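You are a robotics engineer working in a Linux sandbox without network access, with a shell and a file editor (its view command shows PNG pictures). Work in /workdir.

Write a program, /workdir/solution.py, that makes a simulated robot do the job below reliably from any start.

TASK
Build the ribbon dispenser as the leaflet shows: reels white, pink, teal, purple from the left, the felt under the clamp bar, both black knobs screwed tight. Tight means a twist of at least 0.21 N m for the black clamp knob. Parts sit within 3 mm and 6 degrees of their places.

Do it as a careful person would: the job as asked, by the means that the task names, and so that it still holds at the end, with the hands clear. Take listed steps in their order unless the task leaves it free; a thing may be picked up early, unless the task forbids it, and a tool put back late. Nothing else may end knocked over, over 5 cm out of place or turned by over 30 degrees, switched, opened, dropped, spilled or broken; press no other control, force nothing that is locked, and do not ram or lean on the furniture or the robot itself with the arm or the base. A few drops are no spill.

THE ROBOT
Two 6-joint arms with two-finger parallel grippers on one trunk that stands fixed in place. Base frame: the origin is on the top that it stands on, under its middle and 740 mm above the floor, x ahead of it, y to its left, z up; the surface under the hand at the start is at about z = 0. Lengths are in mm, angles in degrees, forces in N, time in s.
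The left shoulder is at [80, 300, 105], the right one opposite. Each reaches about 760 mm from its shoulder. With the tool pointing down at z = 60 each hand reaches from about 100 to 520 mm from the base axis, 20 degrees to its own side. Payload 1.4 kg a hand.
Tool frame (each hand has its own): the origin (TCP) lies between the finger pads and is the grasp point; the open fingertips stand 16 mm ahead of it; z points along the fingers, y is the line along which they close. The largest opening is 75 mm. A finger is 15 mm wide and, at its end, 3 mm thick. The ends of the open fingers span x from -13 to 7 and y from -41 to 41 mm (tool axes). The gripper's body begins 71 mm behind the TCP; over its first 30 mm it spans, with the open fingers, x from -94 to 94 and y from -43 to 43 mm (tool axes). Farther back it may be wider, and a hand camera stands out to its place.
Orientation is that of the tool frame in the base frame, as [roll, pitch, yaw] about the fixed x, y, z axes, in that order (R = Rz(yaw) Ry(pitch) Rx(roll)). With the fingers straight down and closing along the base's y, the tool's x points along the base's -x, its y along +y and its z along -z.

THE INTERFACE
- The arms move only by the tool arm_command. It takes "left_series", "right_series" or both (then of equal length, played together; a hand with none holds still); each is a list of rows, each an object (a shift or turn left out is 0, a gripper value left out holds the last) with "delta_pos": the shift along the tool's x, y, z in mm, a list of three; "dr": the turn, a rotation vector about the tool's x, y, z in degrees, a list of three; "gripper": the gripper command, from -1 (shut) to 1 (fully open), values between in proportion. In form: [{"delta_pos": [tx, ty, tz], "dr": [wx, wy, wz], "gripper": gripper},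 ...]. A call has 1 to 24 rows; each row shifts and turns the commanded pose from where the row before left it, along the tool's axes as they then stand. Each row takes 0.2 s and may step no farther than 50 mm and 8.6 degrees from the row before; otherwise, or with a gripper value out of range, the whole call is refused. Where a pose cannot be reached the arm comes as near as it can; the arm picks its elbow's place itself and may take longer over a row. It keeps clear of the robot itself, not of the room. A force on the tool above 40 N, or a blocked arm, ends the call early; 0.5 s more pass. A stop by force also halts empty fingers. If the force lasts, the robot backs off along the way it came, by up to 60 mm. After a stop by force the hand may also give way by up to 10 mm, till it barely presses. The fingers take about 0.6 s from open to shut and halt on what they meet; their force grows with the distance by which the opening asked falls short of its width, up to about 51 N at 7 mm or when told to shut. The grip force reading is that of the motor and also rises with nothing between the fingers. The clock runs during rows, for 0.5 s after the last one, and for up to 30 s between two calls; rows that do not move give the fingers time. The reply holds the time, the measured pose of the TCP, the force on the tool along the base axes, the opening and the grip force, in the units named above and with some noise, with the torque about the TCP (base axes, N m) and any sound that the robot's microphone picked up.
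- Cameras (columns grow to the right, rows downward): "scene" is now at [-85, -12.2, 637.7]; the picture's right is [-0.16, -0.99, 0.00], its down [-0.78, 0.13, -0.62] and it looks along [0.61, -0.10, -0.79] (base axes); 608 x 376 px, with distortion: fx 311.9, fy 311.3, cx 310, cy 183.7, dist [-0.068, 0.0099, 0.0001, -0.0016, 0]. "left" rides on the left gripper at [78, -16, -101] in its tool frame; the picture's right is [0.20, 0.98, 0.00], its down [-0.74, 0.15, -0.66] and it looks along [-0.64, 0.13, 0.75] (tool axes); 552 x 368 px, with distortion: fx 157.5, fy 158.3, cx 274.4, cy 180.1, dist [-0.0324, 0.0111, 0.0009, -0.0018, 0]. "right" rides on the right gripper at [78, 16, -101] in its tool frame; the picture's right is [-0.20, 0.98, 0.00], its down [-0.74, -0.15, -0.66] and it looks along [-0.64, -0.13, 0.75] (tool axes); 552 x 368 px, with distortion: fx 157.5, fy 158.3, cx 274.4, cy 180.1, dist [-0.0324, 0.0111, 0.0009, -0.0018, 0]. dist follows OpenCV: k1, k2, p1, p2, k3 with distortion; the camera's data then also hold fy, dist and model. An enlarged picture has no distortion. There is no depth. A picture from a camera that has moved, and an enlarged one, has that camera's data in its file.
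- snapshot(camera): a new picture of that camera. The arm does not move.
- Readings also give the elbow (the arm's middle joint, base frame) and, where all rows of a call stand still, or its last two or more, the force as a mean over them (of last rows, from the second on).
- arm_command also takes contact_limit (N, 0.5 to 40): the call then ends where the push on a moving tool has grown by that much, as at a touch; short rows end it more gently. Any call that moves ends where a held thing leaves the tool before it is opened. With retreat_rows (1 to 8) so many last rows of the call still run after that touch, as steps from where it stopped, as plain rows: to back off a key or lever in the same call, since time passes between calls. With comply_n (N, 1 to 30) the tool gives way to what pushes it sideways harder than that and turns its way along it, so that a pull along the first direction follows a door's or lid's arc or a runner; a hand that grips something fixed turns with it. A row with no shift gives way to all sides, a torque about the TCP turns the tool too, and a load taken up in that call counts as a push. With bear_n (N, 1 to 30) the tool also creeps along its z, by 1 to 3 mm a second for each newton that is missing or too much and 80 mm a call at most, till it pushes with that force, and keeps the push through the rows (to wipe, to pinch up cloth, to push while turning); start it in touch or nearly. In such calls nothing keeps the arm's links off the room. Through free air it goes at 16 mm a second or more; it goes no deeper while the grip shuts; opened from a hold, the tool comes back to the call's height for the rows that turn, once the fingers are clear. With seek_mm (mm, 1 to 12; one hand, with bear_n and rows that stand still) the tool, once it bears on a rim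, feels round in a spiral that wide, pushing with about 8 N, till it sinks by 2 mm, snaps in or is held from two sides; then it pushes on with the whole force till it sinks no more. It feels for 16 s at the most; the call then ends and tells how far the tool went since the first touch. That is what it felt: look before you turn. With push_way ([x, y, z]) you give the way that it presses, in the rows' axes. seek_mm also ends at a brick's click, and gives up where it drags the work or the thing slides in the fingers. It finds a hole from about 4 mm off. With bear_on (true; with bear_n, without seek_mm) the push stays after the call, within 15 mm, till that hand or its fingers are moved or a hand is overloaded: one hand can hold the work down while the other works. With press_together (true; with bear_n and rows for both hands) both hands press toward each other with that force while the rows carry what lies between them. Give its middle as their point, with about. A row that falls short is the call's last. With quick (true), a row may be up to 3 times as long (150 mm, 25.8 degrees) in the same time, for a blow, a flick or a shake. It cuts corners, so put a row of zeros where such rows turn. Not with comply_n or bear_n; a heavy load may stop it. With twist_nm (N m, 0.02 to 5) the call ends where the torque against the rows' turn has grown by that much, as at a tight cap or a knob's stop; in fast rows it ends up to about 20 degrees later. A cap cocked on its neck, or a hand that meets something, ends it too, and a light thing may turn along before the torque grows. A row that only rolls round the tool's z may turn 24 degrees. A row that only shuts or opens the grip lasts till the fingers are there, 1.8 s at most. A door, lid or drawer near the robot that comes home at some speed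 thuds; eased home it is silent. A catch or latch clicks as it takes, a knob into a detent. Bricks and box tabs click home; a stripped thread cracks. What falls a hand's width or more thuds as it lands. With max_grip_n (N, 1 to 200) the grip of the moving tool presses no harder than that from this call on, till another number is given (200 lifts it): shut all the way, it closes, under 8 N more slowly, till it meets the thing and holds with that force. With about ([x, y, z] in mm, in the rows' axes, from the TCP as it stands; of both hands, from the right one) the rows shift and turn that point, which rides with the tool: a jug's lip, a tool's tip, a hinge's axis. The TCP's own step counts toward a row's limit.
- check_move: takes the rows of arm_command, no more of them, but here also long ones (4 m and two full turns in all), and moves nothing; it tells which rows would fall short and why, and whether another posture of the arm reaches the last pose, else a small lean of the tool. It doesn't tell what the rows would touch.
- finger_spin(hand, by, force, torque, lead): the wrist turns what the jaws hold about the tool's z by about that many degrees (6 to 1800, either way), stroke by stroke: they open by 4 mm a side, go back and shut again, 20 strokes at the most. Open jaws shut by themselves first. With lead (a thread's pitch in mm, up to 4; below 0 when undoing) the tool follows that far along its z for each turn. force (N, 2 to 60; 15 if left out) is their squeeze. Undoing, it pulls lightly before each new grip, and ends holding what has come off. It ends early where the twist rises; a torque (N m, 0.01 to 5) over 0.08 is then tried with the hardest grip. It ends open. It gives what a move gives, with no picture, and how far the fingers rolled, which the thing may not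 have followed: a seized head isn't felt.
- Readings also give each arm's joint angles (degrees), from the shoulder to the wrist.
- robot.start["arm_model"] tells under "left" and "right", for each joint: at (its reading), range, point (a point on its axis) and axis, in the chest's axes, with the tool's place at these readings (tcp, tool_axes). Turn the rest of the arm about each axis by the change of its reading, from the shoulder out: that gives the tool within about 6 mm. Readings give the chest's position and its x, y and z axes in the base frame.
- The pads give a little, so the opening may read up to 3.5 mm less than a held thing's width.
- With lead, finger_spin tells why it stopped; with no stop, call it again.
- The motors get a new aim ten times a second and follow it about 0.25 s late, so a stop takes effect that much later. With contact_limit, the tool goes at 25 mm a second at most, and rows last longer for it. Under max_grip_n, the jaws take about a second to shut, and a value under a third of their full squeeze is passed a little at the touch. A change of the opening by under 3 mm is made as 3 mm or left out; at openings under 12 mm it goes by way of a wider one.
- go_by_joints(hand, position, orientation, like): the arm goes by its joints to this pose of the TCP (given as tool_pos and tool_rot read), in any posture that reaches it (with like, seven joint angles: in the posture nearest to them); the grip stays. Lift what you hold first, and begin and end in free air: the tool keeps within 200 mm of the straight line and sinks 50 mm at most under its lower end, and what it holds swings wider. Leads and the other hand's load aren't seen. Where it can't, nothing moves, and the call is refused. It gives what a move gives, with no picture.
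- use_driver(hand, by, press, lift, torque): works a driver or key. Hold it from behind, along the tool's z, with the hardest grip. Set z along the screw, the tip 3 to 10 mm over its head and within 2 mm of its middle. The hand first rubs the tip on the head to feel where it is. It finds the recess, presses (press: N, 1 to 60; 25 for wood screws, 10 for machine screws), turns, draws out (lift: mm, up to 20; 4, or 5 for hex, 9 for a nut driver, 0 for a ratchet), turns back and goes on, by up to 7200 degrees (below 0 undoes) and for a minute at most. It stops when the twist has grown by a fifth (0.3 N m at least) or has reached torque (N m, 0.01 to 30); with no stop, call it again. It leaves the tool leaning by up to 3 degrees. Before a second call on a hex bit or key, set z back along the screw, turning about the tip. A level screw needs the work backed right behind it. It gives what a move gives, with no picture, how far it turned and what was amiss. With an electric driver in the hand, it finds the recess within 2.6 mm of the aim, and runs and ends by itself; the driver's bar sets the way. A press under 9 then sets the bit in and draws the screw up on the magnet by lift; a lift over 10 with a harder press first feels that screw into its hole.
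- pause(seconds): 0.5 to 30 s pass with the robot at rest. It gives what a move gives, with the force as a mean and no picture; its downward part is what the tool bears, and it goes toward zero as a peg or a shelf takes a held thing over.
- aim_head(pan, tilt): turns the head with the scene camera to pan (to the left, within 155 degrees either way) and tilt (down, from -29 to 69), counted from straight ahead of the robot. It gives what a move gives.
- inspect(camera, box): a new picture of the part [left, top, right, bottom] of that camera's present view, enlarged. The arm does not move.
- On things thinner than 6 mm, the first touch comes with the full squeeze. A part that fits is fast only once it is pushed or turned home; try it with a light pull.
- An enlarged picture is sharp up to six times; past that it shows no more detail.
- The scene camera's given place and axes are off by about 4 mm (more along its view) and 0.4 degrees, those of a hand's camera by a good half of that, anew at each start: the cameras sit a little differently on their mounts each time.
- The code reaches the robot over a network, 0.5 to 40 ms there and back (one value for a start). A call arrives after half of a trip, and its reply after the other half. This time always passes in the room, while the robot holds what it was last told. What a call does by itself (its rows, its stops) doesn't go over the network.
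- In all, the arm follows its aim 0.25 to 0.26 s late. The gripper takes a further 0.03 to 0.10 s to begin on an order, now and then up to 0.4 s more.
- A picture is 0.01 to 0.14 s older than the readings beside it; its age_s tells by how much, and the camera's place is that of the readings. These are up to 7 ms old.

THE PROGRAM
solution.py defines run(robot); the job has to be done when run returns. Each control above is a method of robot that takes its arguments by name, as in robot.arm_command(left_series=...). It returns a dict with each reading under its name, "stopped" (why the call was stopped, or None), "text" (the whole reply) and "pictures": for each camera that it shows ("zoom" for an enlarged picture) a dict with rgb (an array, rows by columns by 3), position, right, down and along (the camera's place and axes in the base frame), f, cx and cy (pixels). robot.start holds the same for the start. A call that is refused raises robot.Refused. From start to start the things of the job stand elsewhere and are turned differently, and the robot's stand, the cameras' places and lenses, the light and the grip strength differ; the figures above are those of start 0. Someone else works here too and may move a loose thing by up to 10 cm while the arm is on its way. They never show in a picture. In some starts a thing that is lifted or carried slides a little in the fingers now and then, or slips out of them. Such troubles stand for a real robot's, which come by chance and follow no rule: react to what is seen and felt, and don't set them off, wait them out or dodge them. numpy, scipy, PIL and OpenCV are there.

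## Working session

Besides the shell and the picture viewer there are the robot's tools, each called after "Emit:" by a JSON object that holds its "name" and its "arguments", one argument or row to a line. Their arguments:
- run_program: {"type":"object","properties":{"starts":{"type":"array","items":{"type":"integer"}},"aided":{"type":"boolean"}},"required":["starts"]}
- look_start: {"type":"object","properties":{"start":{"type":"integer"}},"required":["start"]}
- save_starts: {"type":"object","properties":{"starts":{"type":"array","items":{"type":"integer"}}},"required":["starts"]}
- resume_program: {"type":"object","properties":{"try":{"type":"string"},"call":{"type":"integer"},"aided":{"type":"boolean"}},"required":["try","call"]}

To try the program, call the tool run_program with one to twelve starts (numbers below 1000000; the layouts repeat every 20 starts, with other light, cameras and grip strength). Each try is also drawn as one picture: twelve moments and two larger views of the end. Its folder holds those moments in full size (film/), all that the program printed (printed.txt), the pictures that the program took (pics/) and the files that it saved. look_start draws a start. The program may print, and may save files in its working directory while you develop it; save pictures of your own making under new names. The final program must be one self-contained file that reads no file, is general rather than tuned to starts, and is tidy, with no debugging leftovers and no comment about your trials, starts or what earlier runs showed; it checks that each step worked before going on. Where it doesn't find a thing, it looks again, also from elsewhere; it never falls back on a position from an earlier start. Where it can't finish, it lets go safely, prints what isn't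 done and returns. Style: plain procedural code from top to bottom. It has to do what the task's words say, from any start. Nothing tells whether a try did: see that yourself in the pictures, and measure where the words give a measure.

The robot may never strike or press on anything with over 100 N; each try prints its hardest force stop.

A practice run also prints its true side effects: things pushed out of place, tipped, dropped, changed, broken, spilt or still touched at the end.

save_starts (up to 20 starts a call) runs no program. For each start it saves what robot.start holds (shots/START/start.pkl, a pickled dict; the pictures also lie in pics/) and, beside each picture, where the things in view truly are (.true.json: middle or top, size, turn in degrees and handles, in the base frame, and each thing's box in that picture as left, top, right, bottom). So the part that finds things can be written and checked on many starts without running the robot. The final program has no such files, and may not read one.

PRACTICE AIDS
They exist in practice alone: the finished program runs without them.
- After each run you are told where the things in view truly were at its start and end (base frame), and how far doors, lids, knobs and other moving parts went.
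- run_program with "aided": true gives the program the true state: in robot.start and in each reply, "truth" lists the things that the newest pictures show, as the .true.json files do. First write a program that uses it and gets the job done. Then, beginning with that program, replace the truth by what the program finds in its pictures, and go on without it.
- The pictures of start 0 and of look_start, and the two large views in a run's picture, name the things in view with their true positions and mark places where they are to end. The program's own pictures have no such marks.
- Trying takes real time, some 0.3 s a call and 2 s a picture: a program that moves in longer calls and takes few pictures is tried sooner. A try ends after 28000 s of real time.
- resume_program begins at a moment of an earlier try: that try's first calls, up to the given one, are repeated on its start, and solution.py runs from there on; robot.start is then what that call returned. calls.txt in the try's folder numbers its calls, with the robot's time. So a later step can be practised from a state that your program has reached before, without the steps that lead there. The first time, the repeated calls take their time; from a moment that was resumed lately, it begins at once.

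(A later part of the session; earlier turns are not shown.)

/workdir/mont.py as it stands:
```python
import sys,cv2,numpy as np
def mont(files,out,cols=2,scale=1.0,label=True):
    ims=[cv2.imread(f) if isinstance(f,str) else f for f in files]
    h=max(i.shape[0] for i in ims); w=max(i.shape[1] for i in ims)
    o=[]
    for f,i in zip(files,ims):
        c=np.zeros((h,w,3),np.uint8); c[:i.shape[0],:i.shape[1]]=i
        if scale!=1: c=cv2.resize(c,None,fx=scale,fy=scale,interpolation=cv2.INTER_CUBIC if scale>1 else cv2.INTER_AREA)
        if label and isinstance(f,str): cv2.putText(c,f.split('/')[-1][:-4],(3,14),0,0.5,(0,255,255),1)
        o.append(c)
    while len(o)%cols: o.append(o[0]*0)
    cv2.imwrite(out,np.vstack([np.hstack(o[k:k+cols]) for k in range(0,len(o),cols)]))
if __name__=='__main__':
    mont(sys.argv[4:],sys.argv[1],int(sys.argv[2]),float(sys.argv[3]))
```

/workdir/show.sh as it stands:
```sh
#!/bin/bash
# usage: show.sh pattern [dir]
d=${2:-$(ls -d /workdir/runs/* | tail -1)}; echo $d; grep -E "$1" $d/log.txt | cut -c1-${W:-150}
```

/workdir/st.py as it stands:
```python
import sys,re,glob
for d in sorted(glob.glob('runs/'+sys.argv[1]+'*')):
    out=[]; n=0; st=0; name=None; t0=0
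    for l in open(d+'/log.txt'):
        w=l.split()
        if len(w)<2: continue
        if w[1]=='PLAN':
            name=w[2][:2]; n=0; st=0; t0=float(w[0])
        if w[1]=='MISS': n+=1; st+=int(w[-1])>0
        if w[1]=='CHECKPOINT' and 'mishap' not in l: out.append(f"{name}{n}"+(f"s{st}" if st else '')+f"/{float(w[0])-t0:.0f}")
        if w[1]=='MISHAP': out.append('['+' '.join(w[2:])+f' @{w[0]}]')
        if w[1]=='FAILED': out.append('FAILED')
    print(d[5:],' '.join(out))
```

Emit:
{"name": "run_program", "arguments": {
  "starts": [70,71,74,77,78,79]
}}

```text
start 70: the program ran to its end; ended at 788 s after 689 calls; force stops 0; side effects: none; picture: runs/035_start70/film.png
truly, at the start (base frame, mm): wooden upright middle [403.0, 213.0, 47.0], turned -94.0 degrees; wooden upright middle [400.0, 167.0, 47.0], turned -94.0 degrees; wooden upright middle [396.0, 121.0, 47.0], turned -94.0 degrees; wooden upright middle [393.0, 75.0, 47.0], turned -94.0 degrees; wooden upright middle [389.0, 29.0, 47.0], turned -94.0 degrees; white lace reel middle [383.0, -429.0, 34.0], turned -4.0 degrees; pink ribbon reel middle [277.0, -512.0, 34.0], turned -4.0 degrees; teal ribbon reel middle [377.0, -519.0, 34.0], turned -4.0 degrees; purple ribbon reel middle [283.0, -422.0, 34.0], turned -4.0 degrees; green felt strip middle [252.0, 132.0, 19.0], turned -94.0 degrees; silver clamp bar middle [306.0, 128.0, 20.0], turned -94.0 degrees; black clamp knob middle [149.0, -349.0, 7.0], turned 105.0 degrees; black clamp knob middle [384.0, -370.0, 15.0], turned -134.0 degrees; board of reels middle [332.0, -446.0, 7.0], turned -94.0 degrees; board of uprights middle [341.0, 125.0, 8.0], turned -94.0 degrees; purple sock middle [596.0, 307.0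, 19.0], its own corners (two of the hem, then the upper outer ends) [[542.0, 277.0, 3.0], [648.0, 326.0, 1.0], [614.0, 342.0, 2.0], [601.0, 343.0, 7.0]], the middle of its top edge [616.0, 320.0, 51.0], 38% lying open
truly, at the end (base frame, mm): wooden upright middle [343.0, -74.0, 51.0], turned -91.0 degrees; wooden upright middle [343.0, -117.0, 51.0], turned -90.0 degrees; wooden upright middle [343.0, -160.0, 51.0], turned -90.0 degrees; wooden upright middle [343.0, -203.0, 51.0], turned -90.0 degrees; wooden upright middle [343.0, -247.0, 51.0], turned -90.0 degrees; white lace reel middle [343.0, -95.0, 71.0], turned -1.0 degrees; pink ribbon reel middle [343.0, -139.0, 71.0], turned 179.0 degrees; teal ribbon reel middle [342.0, -181.0, 72.0], turned -1.0 degrees; purple ribbon reel middle [342.0, -226.0, 72.0], turned 49.0 degrees; green felt strip middle [259.0, -160.0, 26.0], turned -91.0 degrees; silver clamp bar middle [259.0, -159.0, 33.0], turned -90.0 degrees; black clamp knob middle [259.0, -264.0, 43.0], turned 136.0 degrees; black clamp knob middle [260.0, -56.0, 43.0], turned 138.0 degrees; board of reels middle [332.0, -446.0, 7.0], turned -94.0 degrees; dispenser base middle [314.0, -160.0, 25.0], turned -90.0 degrees; board of uprights middle [341.0, 125.0, 8.0], turned -94.0 degrees
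The dispenser is built.

start 71: the program ran to its end; ended at 964 s after 796 calls; force stops 0; side effects: none; picture: runs/035_start71/film.png
truly, at the start (base frame, mm): wooden upright middle [383.0, 322.0, 47.0], turned -90.0 degrees; wooden upright middle [383.0, 276.0, 47.0], turned -90.0 degrees; wooden upright middle [383.0, 230.0, 47.0], turned -90.0 degrees; wooden upright middle [382.0, 184.0, 47.0], turned -90.0 degrees; wooden upright middle [382.0, 138.0, 47.0], turned -90.0 degrees; white lace reel middle [384.0, -323.0, 34.0], turned -1.0 degrees; pink ribbon reel middle [282.0, -411.0, 34.0], turned -1.0 degrees; teal ribbon reel middle [382.0, -413.0, 34.0], turned -1.0 degrees; purple ribbon reel middle [284.0, -321.0, 34.0], turned -1.0 degrees; green felt strip middle [238.0, 230.0, 19.0], turned -90.0 degrees; silver clamp bar middle [293.0, 230.0, 20.0], turned -90.0 degrees; black clamp knob middle [269.0, -237.0, 15.0], turned -145.0 degrees; black clamp knob middle [422.0, -221.0, 15.0], turned -135.0 degrees; board of reels middle [334.0, -342.0, 7.0], turned -91.0 degrees; board of uprights middle [328.0, 230.0, 8.0], turned -90.0 degrees; small pink lace top middle [602.0, 277.0, 31.0], its own corners (two of the hem, then the upper outer ends) [[618.0, 350.0, 10.0], [666.0, 185.0, 2.0], [597.0, 252.0, 1.0], [583.0, 273.0, 1.0]], the middle of its top edge [662.0, 247.0, 2.0], 15% lying open
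truly, at the end (base frame, mm): wooden upright middle [344.0, 26.0, 51.0], turned -90.0 degrees; wooden upright middle [344.0, -17.0, 51.0], turned -90.0 degrees; wooden upright middle [344.0, -60.0, 51.0], turned -90.0 degrees; wooden upright middle [343.0, -103.0, 51.0], turned -90.0 degrees; wooden upright middle [343.0, -147.0, 51.0], turned -90.0 degrees; white lace reel middle [343.0, 5.0, 71.0], turned 0.0 degrees; pink ribbon reel middle [344.0, -38.0, 71.0], turned 180.0 degrees; teal ribbon reel middle [344.0, -81.0, 72.0], turned -179.0 degrees; purple ribbon reel middle [343.0, -126.0, 72.0], turned 1.0 degrees; green felt strip middle [259.0, -60.0, 26.0], turned -91.0 degrees; silver clamp bar middle [259.0, -60.0, 33.0], turned -90.0 degrees; black clamp knob middle [260.0, 44.0, 43.0], turned -171.0 degrees; black clamp knob middle [259.0, -164.0, 43.0], turned -161.0 degrees; board of reels middle [334.0, -342.0, 7.0], turned -91.0 degrees; board of uprights middle [327.0, 230.0, 8.0], turned -90.0 degrees
Trying again: the left arm was stopped on its way
Trying again: the left arm was stopped on its way
The dispenser is built.

start 74: the program ran to its end; ended at 814 s after 697 calls; force stops 0; side effects: none; picture: runs/035_start74/film.png
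truly, at the start (base frame, mm): wooden upright middle [401.0, 370.0, 47.0], turned -92.0 degrees; wooden upright middle [399.0, 324.0, 47.0], turned -92.0 degrees; wooden upright middle [398.0, 278.0, 47.0], turned -92.0 degrees; wooden upright middle [397.0, 232.0, 47.0], turned -92.0 degrees; wooden upright middle [395.0, 186.0, 47.0], turned -92.0 degrees; white lace reel middle [375.0, -275.0, 34.0], turned 0.0 degrees; pink ribbon reel middle [275.0, -365.0, 34.0], turned 0.0 degrees; teal ribbon reel middle [375.0, -365.0, 34.0], turned 0.0 degrees; purple ribbon reel middle [275.0, -275.0, 34.0], turned 0.0 degrees; green felt strip middle [253.0, 283.0, 19.0], turned -92.0 degrees; silver clamp bar middle [308.0, 281.0, 20.0], turned -92.0 degrees; black clamp knob middle [257.0, -219.0, 15.0], turned -99.0 degrees; black clamp knob middle [423.0, -180.0, 15.0], turned -7.0 degrees; board of uprights middle [343.0, 280.0, 8.0], turned -92.0 degrees; board of reels middle [325.0, -295.0, 7.0], turned -90.0 degrees; small pink lace top middle [602.0, 327.0, 31.0], its own corners (two of the hem, then the upper outer ends) [[618.0, 400.0, 10.0], [666.0, 235.0, 2.0], [597.0, 302.0, 1.0], [583.0, 323.0, 1.0]], the middle of its top edge [662.0, 297.0, 2.0], 15% lying open
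truly, at the end (base frame, mm): wooden upright middle [344.0, 77.0, 51.0], turned -90.0 degrees; wooden upright middle [344.0, 33.0, 51.0], turned -90.0 degrees; wooden upright middle [344.0, -10.0, 51.0], turned -90.0 degrees; wooden upright middle [344.0, -53.0, 51.0], turned -90.0 degrees; wooden upright middle [343.0, -97.0, 51.0], turned -90.0 degrees; white lace reel middle [343.0, 55.0, 71.0], turned 1.0 degrees; pink ribbon reel middle [344.0, 12.0, 71.0], turned -1.0 degrees; teal ribbon reel middle [344.0, -32.0, 72.0], turned 0.0 degrees; purple ribbon reel middle [344.0, -75.0, 72.0], turned 1.0 degrees; green felt strip middle [259.0, -11.0, 26.0], turned -90.0 degrees; silver clamp bar middle [260.0, -11.0, 33.0], turned -90.0 degrees; black clamp knob middle [260.0, -114.0, 43.0], turned 172.0 degrees; black clamp knob middle [260.0, 94.0, 43.0], turned -51.0 degrees; board of reels middle [325.0, -295.0, 7.0], turned -90.0 degrees; board of uprights middle [343.0, 280.0, 8.0], turned -92.0 degrees
The dispenser is built.

start 77: the program ran to its end; ended at 770 s after 653 calls; force stops 0; side effects: none; picture: runs/035_start77/film.png
truly, at the start (base frame, mm): wooden upright middle [380.0, 427.0, 47.0], turned -84.0 degrees; wooden upright middle [385.0, 382.0, 47.0], turned -84.0 degrees; wooden upright middle [390.0, 336.0, 47.0], turned -84.0 degrees; wooden upright middle [395.0, 290.0, 47.0], turned -84.0 degrees; wooden upright middle [400.0, 244.0, 47.0], turned -84.0 degrees; white lace reel middle [375.0, -225.0, 34.0], turned 0.0 degrees; pink ribbon reel middle [275.0, -315.0, 34.0], turned 0.0 degrees; teal ribbon reel middle [375.0, -315.0, 34.0], turned 0.0 degrees; purple ribbon reel middle [275.0, -225.0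, 34.0], turned 0.0 degrees; green felt strip middle [246.0, 320.0, 19.0], turned -84.0 degrees; silver clamp bar middle [301.0, 326.0, 20.0], turned -84.0 degrees; black clamp knob middle [190.0, -217.0, 7.0], turned 11.0 degrees; black clamp knob middle [364.0, -125.0, 15.0], turned -78.0 degrees; board of uprights middle [336.0, 330.0, 8.0], turned -84.0 degrees; board of reels middle [325.0, -245.0, 7.0], turned -90.0 degrees; green shorts middle [596.0, -288.0, 37.0], its own corners (two of the hem, then the upper outer ends) [[558.0, -264.0, 1.0], [577.0, -350.0, 2.0], [627.0, -312.0, 2.0], [642.0, -263.0, 1.0]], the middle of its top edge [688.0, -282.0, 6.0], 24% lying open
truly, at the end (base frame, mm): wooden upright middle [344.0, 127.0, 51.0], turned -90.0 degrees; wooden upright middle [344.0, 84.0, 51.0], turned -90.0 degrees; wooden upright middle [344.0, 40.0, 51.0], turned -90.0 degrees; wooden upright middle [344.0, -3.0, 51.0], turned -90.0 degrees; wooden upright middle [344.0, -46.0, 51.0], turned -90.0 degrees; white lace reel middle [344.0, 105.0, 71.0], turned 180.0 degrees; pink ribbon reel middle [344.0, 62.0, 71.0], turned 0.0 degrees; teal ribbon reel middle [343.0, 19.0, 72.0], turned 0.0 degrees; purple ribbon reel middle [344.0, -25.0, 72.0], turned -180.0 degrees; green felt strip middle [260.0, 40.0, 26.0], turned -90.0 degrees; silver clamp bar middle [260.0, 41.0, 33.0], turned -90.0 degrees; black clamp knob middle [260.0, -64.0, 43.0], turned -14.0 degrees; black clamp knob middle [260.0, 144.0, 43.0], turned -105.0 degrees; board of uprights middle [336.0, 330.0, 8.0], turned -84.0 degrees; board of reels middle [325.0, -245.0, 7.0], turned -90.0 degrees
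The dispenser is built.

start 78: the program ran to its end; ended at 859 s after 710 calls; force stops 0; side effects: none; picture: runs/035_start78/film.png
truly, at the start (base frame, mm): wooden upright middle [401.0, 324.0, 47.0], turned -97.0 degrees; wooden upright middle [395.0, 278.0, 47.0], turned -97.0 degrees; wooden upright middle [389.0, 233.0, 47.0], turned -97.0 degrees; wooden upright middle [383.0, 187.0, 47.0], turned -97.0 degrees; wooden upright middle [377.0, 141.0, 47.0], turned -97.0 degrees; white lace reel middle [383.0, -327.0, 34.0], turned 1.0 degrees; pink ribbon reel middle [284.0, -418.0, 34.0], turned 1.0 degrees; teal ribbon reel middle [384.0, -417.0, 34.0], turned 1.0 degrees; purple ribbon reel middle [283.0, -328.0, 34.0], turned 1.0 degrees; green felt strip middle [245.0, 251.0, 19.0], turned -97.0 degrees; silver clamp bar middle [300.0, 244.0, 20.0], turned -97.0 degrees; black clamp knob middle [235.0, -244.0, 15.0], turned -108.0 degrees; black clamp knob middle [394.0, -230.0, 15.0], turned -55.0 degrees; board of uprights middle [335.0, 240.0, 8.0], turned -97.0 degrees; board of reels middle [333.0, -348.0, 7.0], turned -89.0 degrees; small pink lace top middle [602.0, 277.0, 31.0], its own corners (two of the hem, then the upper outer ends) [[618.0, 350.0, 10.0], [666.0, 185.0, 2.0], [597.0, 252.0, 1.0], [583.0, 273.0, 1.0]], the middle of its top edge [662.0, 247.0, 2.0], 15% lying open
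truly, at the end (base frame, mm): wooden upright middle [344.0, 27.0, 51.0], turned -90.0 degrees; wooden upright middle [344.0, -16.0, 51.0], turned -90.0 degrees; wooden upright middle [344.0, -60.0, 51.0], turned -90.0 degrees; wooden upright middle [343.0, -103.0, 51.0], turned -90.0 degrees; wooden upright middle [343.0, -147.0, 51.0], turned -90.0 degrees; white lace reel middle [343.0, 5.0, 72.0], turned 0.0 degrees; pink ribbon reel middle [344.0, -37.0, 72.0], turned 180.0 degrees; teal ribbon reel middle [343.0, -81.0, 72.0], turned 0.0 degrees; purple ribbon reel middle [344.0, -125.0, 72.0], turned -1.0 degrees; green felt strip middle [260.0, -60.0, 26.0], turned -90.0 degrees; silver clamp bar middle [260.0, -60.0, 33.0], turned -90.0 degrees; black clamp knob middle [259.0, -164.0, 43.0], turned -146.0 degrees; black clamp knob middle [260.0, 44.0, 43.0], turned -82.0 degrees; board of reels middle [333.0, -348.0, 7.0], turned -89.0 degrees; board of uprights middle [335.0, 240.0, 8.0], turned -97.0 degrees
The dispenser is built.

start 79: the program ran to its end; ended at 837 s after 710 calls; force stops 0; side effects: none; picture: runs/035_start79/film.png
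truly, at the start (base frame, mm): wooden upright middle [399.0, 328.0, 47.0], turned -93.0 degrees; wooden upright middle [397.0, 282.0, 47.0], turned -93.0 degrees; wooden upright middle [395.0, 236.0, 47.0], turned -93.0 degrees; wooden upright middle [393.0, 190.0, 47.0], turned -93.0 degrees; wooden upright middle [390.0, 144.0, 47.0], turned -93.0 degrees; white lace reel middle [372.0, -323.0, 34.0], turned 3.0 degrees; pink ribbon reel middle [276.0, -417.0, 34.0], turned 3.0 degrees; teal ribbon reel middle [376.0, -413.0, 34.0], turned 3.0 degrees; purple ribbon reel middle [272.0, -327.0, 34.0], turned 3.0 degrees; green felt strip middle [250.0, 243.0, 19.0], turned -93.0 degrees; silver clamp bar middle [305.0, 240.0, 20.0], turned -93.0 degrees; black clamp knob middle [313.0, -262.0, 15.0], turned 106.0 degrees; black clamp knob middle [369.0, -227.0, 15.0], turned 154.0 degrees; board of uprights middle [340.0, 239.0, 8.0], turned -93.0 degrees; board of reels middle [323.0, -345.0, 7.0], turned -87.0 degrees; small pink lace top middle [602.0, 277.0, 31.0], its own corners (two of the hem, then the upper outer ends) [[618.0, 350.0, 10.0], [666.0, 185.0, 2.0], [597.0, 252.0, 1.0], [583.0, 273.0, 1.0]], the middle of its top edge [662.0, 247.0, 2.0], 15% lying open
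truly, at the end (base frame, mm): wooden upright middle [344.0, 26.0, 51.0], turned -90.0 degrees; wooden upright middle [344.0, -16.0, 51.0], turned -90.0 degrees; wooden upright middle [344.0, -60.0, 51.0], turned -90.0 degrees; wooden upright middle [344.0, -103.0, 51.0], turned -90.0 degrees; wooden upright middle [344.0, -147.0, 51.0], turned -90.0 degrees; white lace reel middle [343.0, 5.0, 71.0], turned 0.0 degrees; pink ribbon reel middle [344.0, -38.0, 71.0], turned 180.0 degrees; teal ribbon reel middle [344.0, -82.0, 71.0], turned 0.0 degrees; purple ribbon reel middle [344.0, -125.0, 71.0], turned 0.0 degrees; green felt strip middle [260.0, -60.0, 26.0], turned -90.0 degrees; silver clamp bar middle [260.0, -61.0, 33.0], turned -90.0 degrees; black clamp knob middle [260.0, -164.0, 43.0], turned 78.0 degrees; black clamp knob middle [260.0, 44.0, 43.0], turned 126.0 degrees; board of reels middle [323.0, -345.0, 7.0], turned -87.0 degrees; board of uprights middle [340.0, 239.0, 8.0], turned -93.0 degrees
The dispenser is built.
```

```bash
cd /workdir && python3 st.py 035 && W=220 ./show.sh "MISHAP|REST|PLAN|held|stopped|FAILED" runs/035_start71 && grep -n -B6 -A3 "MISHAP" runs/035_start71/log.txt | cut -c1-260 | head -60
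```

```text
035_start70 fe5/44 ba4/26 kn8/194 kn6/186 up5/30 up5/28 up5/34 up4/29 up5/28 wh6/40 pi7/38 te6/36 pu6/34
035_start71 fe19s4/84 ba7/34 kn10/199 kn7/194 up3/30 up6/31 up8/36 up7/33 [the left arm was stopped on its way @669.2] [the left arm was stopped on its way @698.7] up5/55 wh7/43 pi7/38 te8/41 pu7/35
035_start74 fe20s4/91 ba7/34 kn4/188 kn3/178 up4/34 up7/35 up4/26 up5/32 up6/32 wh7/41 pi6/34 te6/36 pu6/34
035_start77 fe7s1/51 ba7s1/38 kn4/185 kn5/184 up8/44 up4/27 up5/28 up5/29 up5/29 wh6/37 pi7/37 te6/34 pu4/28
035_start78 fe8s3/58 ba9s2/44 kn8/201 kn3/182 up18/70 up8/41 up5/29 up5/31 up7/33 wh6/40 pi8/39 te5/33 pu8/38
035_start79 fe12s4/69 ba9s1/42 kn5/199 kn8/192 up7/40 up5/31 up8/39 up4/26 up6/31 wh7/40 pi6/36 te7/38 pu7/37
runs/035_start71
  12.8 PLAN felt -0.0 left cost 0 tilt 5 pick [ 3.96 -3.98 89.68]
  96.6 PLAN bar -0.0 left cost 0 tilt 5 pick [ 3.97 -4.   89.65]
 130.4 PLAN knob 1 0.1 right cost 0 tilt 5 pick [-0. -5.  0.]
 321.5 roll 180 [-0.15, 0.04, -0.13] [1.2, -0.5, 0.3] 24.8 stopped in row 4 (left hand): the torque grew by the amount 
 329.4 PLAN knob 2 -0.2 right cost 0 tilt 20 pick [ -0. -20.   0.]
 515.0 roll 180 [0.16, -0.15, -0.06] [0.3, 0.7, 1.4] 24.8 stopped in row 3 (right hand): the torque grew by the amount
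 522.9 PLAN upright 2 -0.6 left cost 0 tilt 40 pick [ -0.06 -40.    -0.26]
 552.5 PLAN upright 1 0.1 left cost 0 tilt 25 pick [ -0.01 -25.    -0.17]
 583.2 PLAN upright 4 0.1 left cost 0 tilt 25 pick [ -0.03 -25.    -0.18]
 619.0 PLAN upright 3 0.1 left cost 0 tilt 25 pick [ -0.03 -24.99  -0.19]
 652.2 PLAN upright 5 0.1 left cost 0 tilt 25 pick [ -0.05 -25.    -0.34]
 669.2 MISHAP the left arm was stopped on its way
 698.7 MISHAP the left arm was stopped on its way
 700.4 PLAN upright 5 0.1 left cost 0 tilt 25 pick [  0. -25.   0.]
 700.4 PLAN upright 5 -0.1 left cost 0 tilt 25 pick [ -6.54 -24.42 -29.52]
 700.4 PLAN upright 5 -0.2 left cost 0 tilt 25 pick [-13.08 -22.66 -59.01]
 700.4 PLAN upright 5 -0.4 left cost 0 tilt 25 pick [-19.61 -19.61 -88.44]
 700.4 PLAN upright 5 -0.2 left cost 0 tilt 25 pick [ 13.08 -22.66  59.01]
 700.4 PLAN upright 5 -0.1 left cost 0 tilt 25 pick [ -6.54 -24.42 -29.52]
 700.4 PLAN upright 5 -0.5 left cost 0 tilt 25 pick [ 26.11 -15.07 117.76]
 700.4 PLAN upright 5 -0.4 left cost 0 tilt 25 pick [ 19.61 -19.61  88.44]
 700.4 PLAN upright 5 -0.2 left cost 0 tilt 25 pick [ 13.08 -22.66  59.01]
 700.4 PLAN upright 5 -0.1 left cost 0 tilt 25 pick [  6.54 -24.42  29.52]
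 700.4 REST upright 5 0.1 [150.02   0.     0.     0.     0.     0.  ] tool [  0.79 -24.53   0.07]
 747.6 PLAN upright 5 0.0 left cost 0 tilt 25 pick [ -0.76 -25.8    0.15]
 802.2 PLAN white 0.0 right cost 0 tilt 25 pick [  0.29 -25.     1.29]
 845.3 PLAN pink 0.0 right cost 0 tilt 25 pick [  0.38 -25.     1.44]
 883.8 PLAN teal 0.0 right cost 0 tilt 25 pick [  0.15 -25.     0.6 ]
 924.7 PLAN purple 0.0 right cost 0 tilt 25 pick [  0.44 -25.     1.72]
1034- 664.8 send left 4 at [392.93 321.23  95.27] lag [ 6.92 -3.29  4.55 -0.22 -0.77 -0.66] F [-4.6, -0.5, -3.4] w 11.2  ["left joints allow a turn about the tool's z of: [110.0, -130.0]"]
1035- 664.8 fit {'upright 5': 0.88} slip: [ 0.77 -0.33 -0.92 -0.76 -0.35  0.27] +-[0.3  0.18 0.7  0.18 0.67 0.21]
1036- 664.8    shot 210
1037- 664.8 HELD upright 5 [ 0.26  0.56  0.94  0.75 -0.47  0.24]
1038- 664.8 travel left z 110 110 clear 25.1 room 31.1
1039- 668.5 send left 15 at [359.8   57.75 107.39] lag [ -0.79 -29.17  -7.08  -5.78   0.27  -1.23] F [4.4, -1.9, 8.3] w 11.2  ["left joints allow a turn about the tool's z of: [160.0, -80.0]"]
1040: 669.2 MISHAP the left arm was stopped on its way
1041- 669.2    shot 211
1042- 669.2    shot 212
1043- 669.2    shot 213
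--
1108- 676.0 SPOT teal 0.86 [ 388.11 -411.6    34.17   -0.01    0.     -0.57]
1109- 676.0    guess purple False 0.92 1.0 0.86 [ 288.6  -319.39   34.24    0.      0.05  177.98]
1110- 676.0 SPOT purple 0.86 [ 288.6  -319.39   34.24    0.      0.05  177.98]
1111- 676.0    shot 214
1112- 676.0 travel left z 148 115 clear 22.9 room 11.4
1113- 698.0 send left 23 at [350.42  57.2  105.64] lag [  8.61 -28.67  -5.38  -5.92  -1.31  -0.95] F [2.3, 1.5, 5.7] w 11.2  ["left joints allow a turn about the tool's z of: [160.0, -70.0]"]
1114: 698.7 MISHAP the left arm was stopped on its way
1115- 698.7    shot 215
1116- 698.7    shot 216
1117- 698.7    shot 217
```

```bash
cd /workdir && python3 mont.py /tmp/m.png 2 1.3 runs/035_start71/o/211.jpg runs/035_start71/o/212.jpg runs/035_start71/o/215.jpg runs/035_start71/o/216.jpg && sed -n 1025,1040p runs/035_start71/log.txt | cut -c1-220; sed -n 1113,1200p runs/035_start71/log.txt | grep -E "send|travel|MISS|grip" | cut -c1-200
```

```text
 659.5 send left 3 at [392.91 321.48  69.04] lag [ 6.75 -5.35 -0.75 -0.33  0.11 -1.41] F [0.7, 0.1, 1.6] w 28.4  ["left joints allow a turn about the tool's z of: [110.0, -130.0]"]
 660.2 send left 1 at [393.23 320.98  68.74] lag [ 8.19 -5.25  0.82 -0.07 -0.12 -1.33] F [-1.5, 1.0, -1.0] w 28.4  ["left joints allow a turn about the tool's z of: [110.0, -130.0]"]
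 661.0 send left 1 at [396.92 320.1   71.15] lag [ 5.93 -4.25 -0.01 -0.15 -0.13 -1.02] F [-0.3, -0.5, -1.4] w 28.4  ["left joints allow a turn about the tool's z of: [110.0, -130.0]"]
 661.0 fit {'base': 0.0, 'rack': 1.0, 'tray': 0.0, 'felt': 0.0, 'bar': 0.0, 'knob 1': 0.0, 'knob 2': 0.0, 'upright 1': 0.0, 'upright 2': 0.0, 'upright 3': 0.0, 'upright 4': 0.0, 'upright 5': 0.88, 'white': 0.0, 'pink': 0
 661.0    shot 209
 661.9 send left 1 at [395.68 320.34  70.17] lag [ 5.07 -3.32 -0.18 -0.2  -0.05 -0.76] F [1.9, -0.6, 0.5] w 28.4  ["left joints allow a turn about the tool's z of: [110.0, -130.0]"]
 662.6 send left 1 at [394.18 320.93  69.47] lag [ 5.72 -2.99  0.35 -0.26 -0.17 -0.8 ] F [0.8, 0.1, 0.3] w 28.4  ["left joints allow a turn about the tool's z of: [110.0, -130.0]"]
 662.6 GRIP upright 5 [ 0.8  -0.34  0.21 -0.07  0.11 -0.01]
 663.5 grip left 0 -> 11.2 54.6 F [1.7, -0.6, -0.3] 
 664.8 send left 4 at [392.93 321.23  95.27] lag [ 6.92 -3.29  4.55 -0.22 -0.77 -0.66] F [-4.6, -0.5, -3.4] w 11.2  ["left joints allow a turn about the tool's z of: [110.0, -130.0]"]
 664.8 fit {'upright 5': 0.88} slip: [ 0.77 -0.33 -0.92 -0.76 -0.35  0.27] +-[0.3  0.18 0.7  0.18 0.67 0.21]
 664.8    shot 210
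 664.8 HELD upright 5 [ 0.26  0.56  0.94  0.75 -0.47  0.24]
 664.8 travel left z 110 110 clear 25.1 room 31.1
 668.5 send left 15 at [359.8   57.75 107.39] lag [ -0.79 -29.17  -7.08  -5.78   0.27  -1.23] F [4.4, -1.9, 8.3] w 11.2  ["left joints allow a turn about the tool's z of: [160.0, -80.0]"]
 669.2 MISHAP the left arm was stopped on its way
 698.0 send left 23 at [350.42  57.2  105.64] lag [  8.61 -28.67  -5.38  -5.92  -1.31  -0.95] F [2.3, 1.5, 5.7] w 11.2  ["left joints allow a turn about the tool's z of: [160.0, -70.0]"]
 700.4 send left 6 at [346.61  61.03 145.6 ] lag [ 1.93 -3.6   2.42 -0.1  -0.18 -0.93] F [-1.2, 3.6, -2.7] w 11.2  ["left joints allow a turn about the tool's z of: [160.0, -80.0]"]
 700.4 travel left z 146 116 clear 16.9 room 16.0
 704.3 send left 14 at [165.49   2.6   92.9 ] lag [-1.22 -2.37 -6.95 -0.49  0.61 -0.99] F [1.1, 0.4, 6.6] w 11.2  ["left joints allow a turn about the tool's z of: [200.0, -40.0]"]
 707.8 send left 7 at [166.28  -2.84  80.19] lag [ 1.    1.79 -3.44  0.29 -0.36 -1.24] F [-4.3, 4.2, 0.4] w 11.2  ["left joints allow a turn about the tool's z of: [180.0, -60.0]"]
 708.7 send left 2 at [170.27   1.05  80.61] lag [ 0.83  1.29  2.   -0.08 -0.3  -1.17] F [-1.5, 1.2, -1.2] w 11.2  ["left joints allow a turn about the tool's z of: [180.0, -60.0]"]
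 709.6 send left 2 at [170.07   0.34  80.4 ] lag [ 0.87  1.4  -1.98 -0.29 -0.31 -1.14] F [0.6, -1.2, 2.1] w 11.2  ["left joints allow a turn about the tool's z of: [180.0, -60.0]"]
 710.3 send left 1 at [169.28   0.12  79.69] lag [ 1.71  1.72 -5.25 -0.14 -0.44 -1.22] F [5.4, -6.6, 4.7] w 11.2  ["left joints allow a turn about the tool's z of: [180.0, -60.0]"]
 711.2 grip left 29.2 -> 28.8 0.1 F [-0.3, 1.7, -0.7] 
 712.9 send left 6 at [170.21   1.75 117.29] lag [ 0.81  0.28  2.15 -0.62 -0.51 -1.17] F [-2.4, 3.2, -1.8] w 28.8  ["left joints allow a turn about the tool's z of: [180.0, -60.0]"]
 712.9 travel left z 117 150 clear 20.6 room 4.4
 718.4 send left 25 at [123.15 487.86 150.9 ] lag [11.9   1.95 -1.21 -6.01  2.2  -1.06] F [1.7, -0.3, 1.2] w 28.8  ["left joints allow a turn about the tool's z of: [80.0, -170.0]"]
 719.1 send left 25 at [124.14 487.37 150.82] lag [10.9   2.45 -0.81 -0.33 -0.29 -1.01] F [-0.9, -2.6, -2.2] w 28.8  ["left joints allow a turn about the tool's z of: [80.0, -170.0]"]
```

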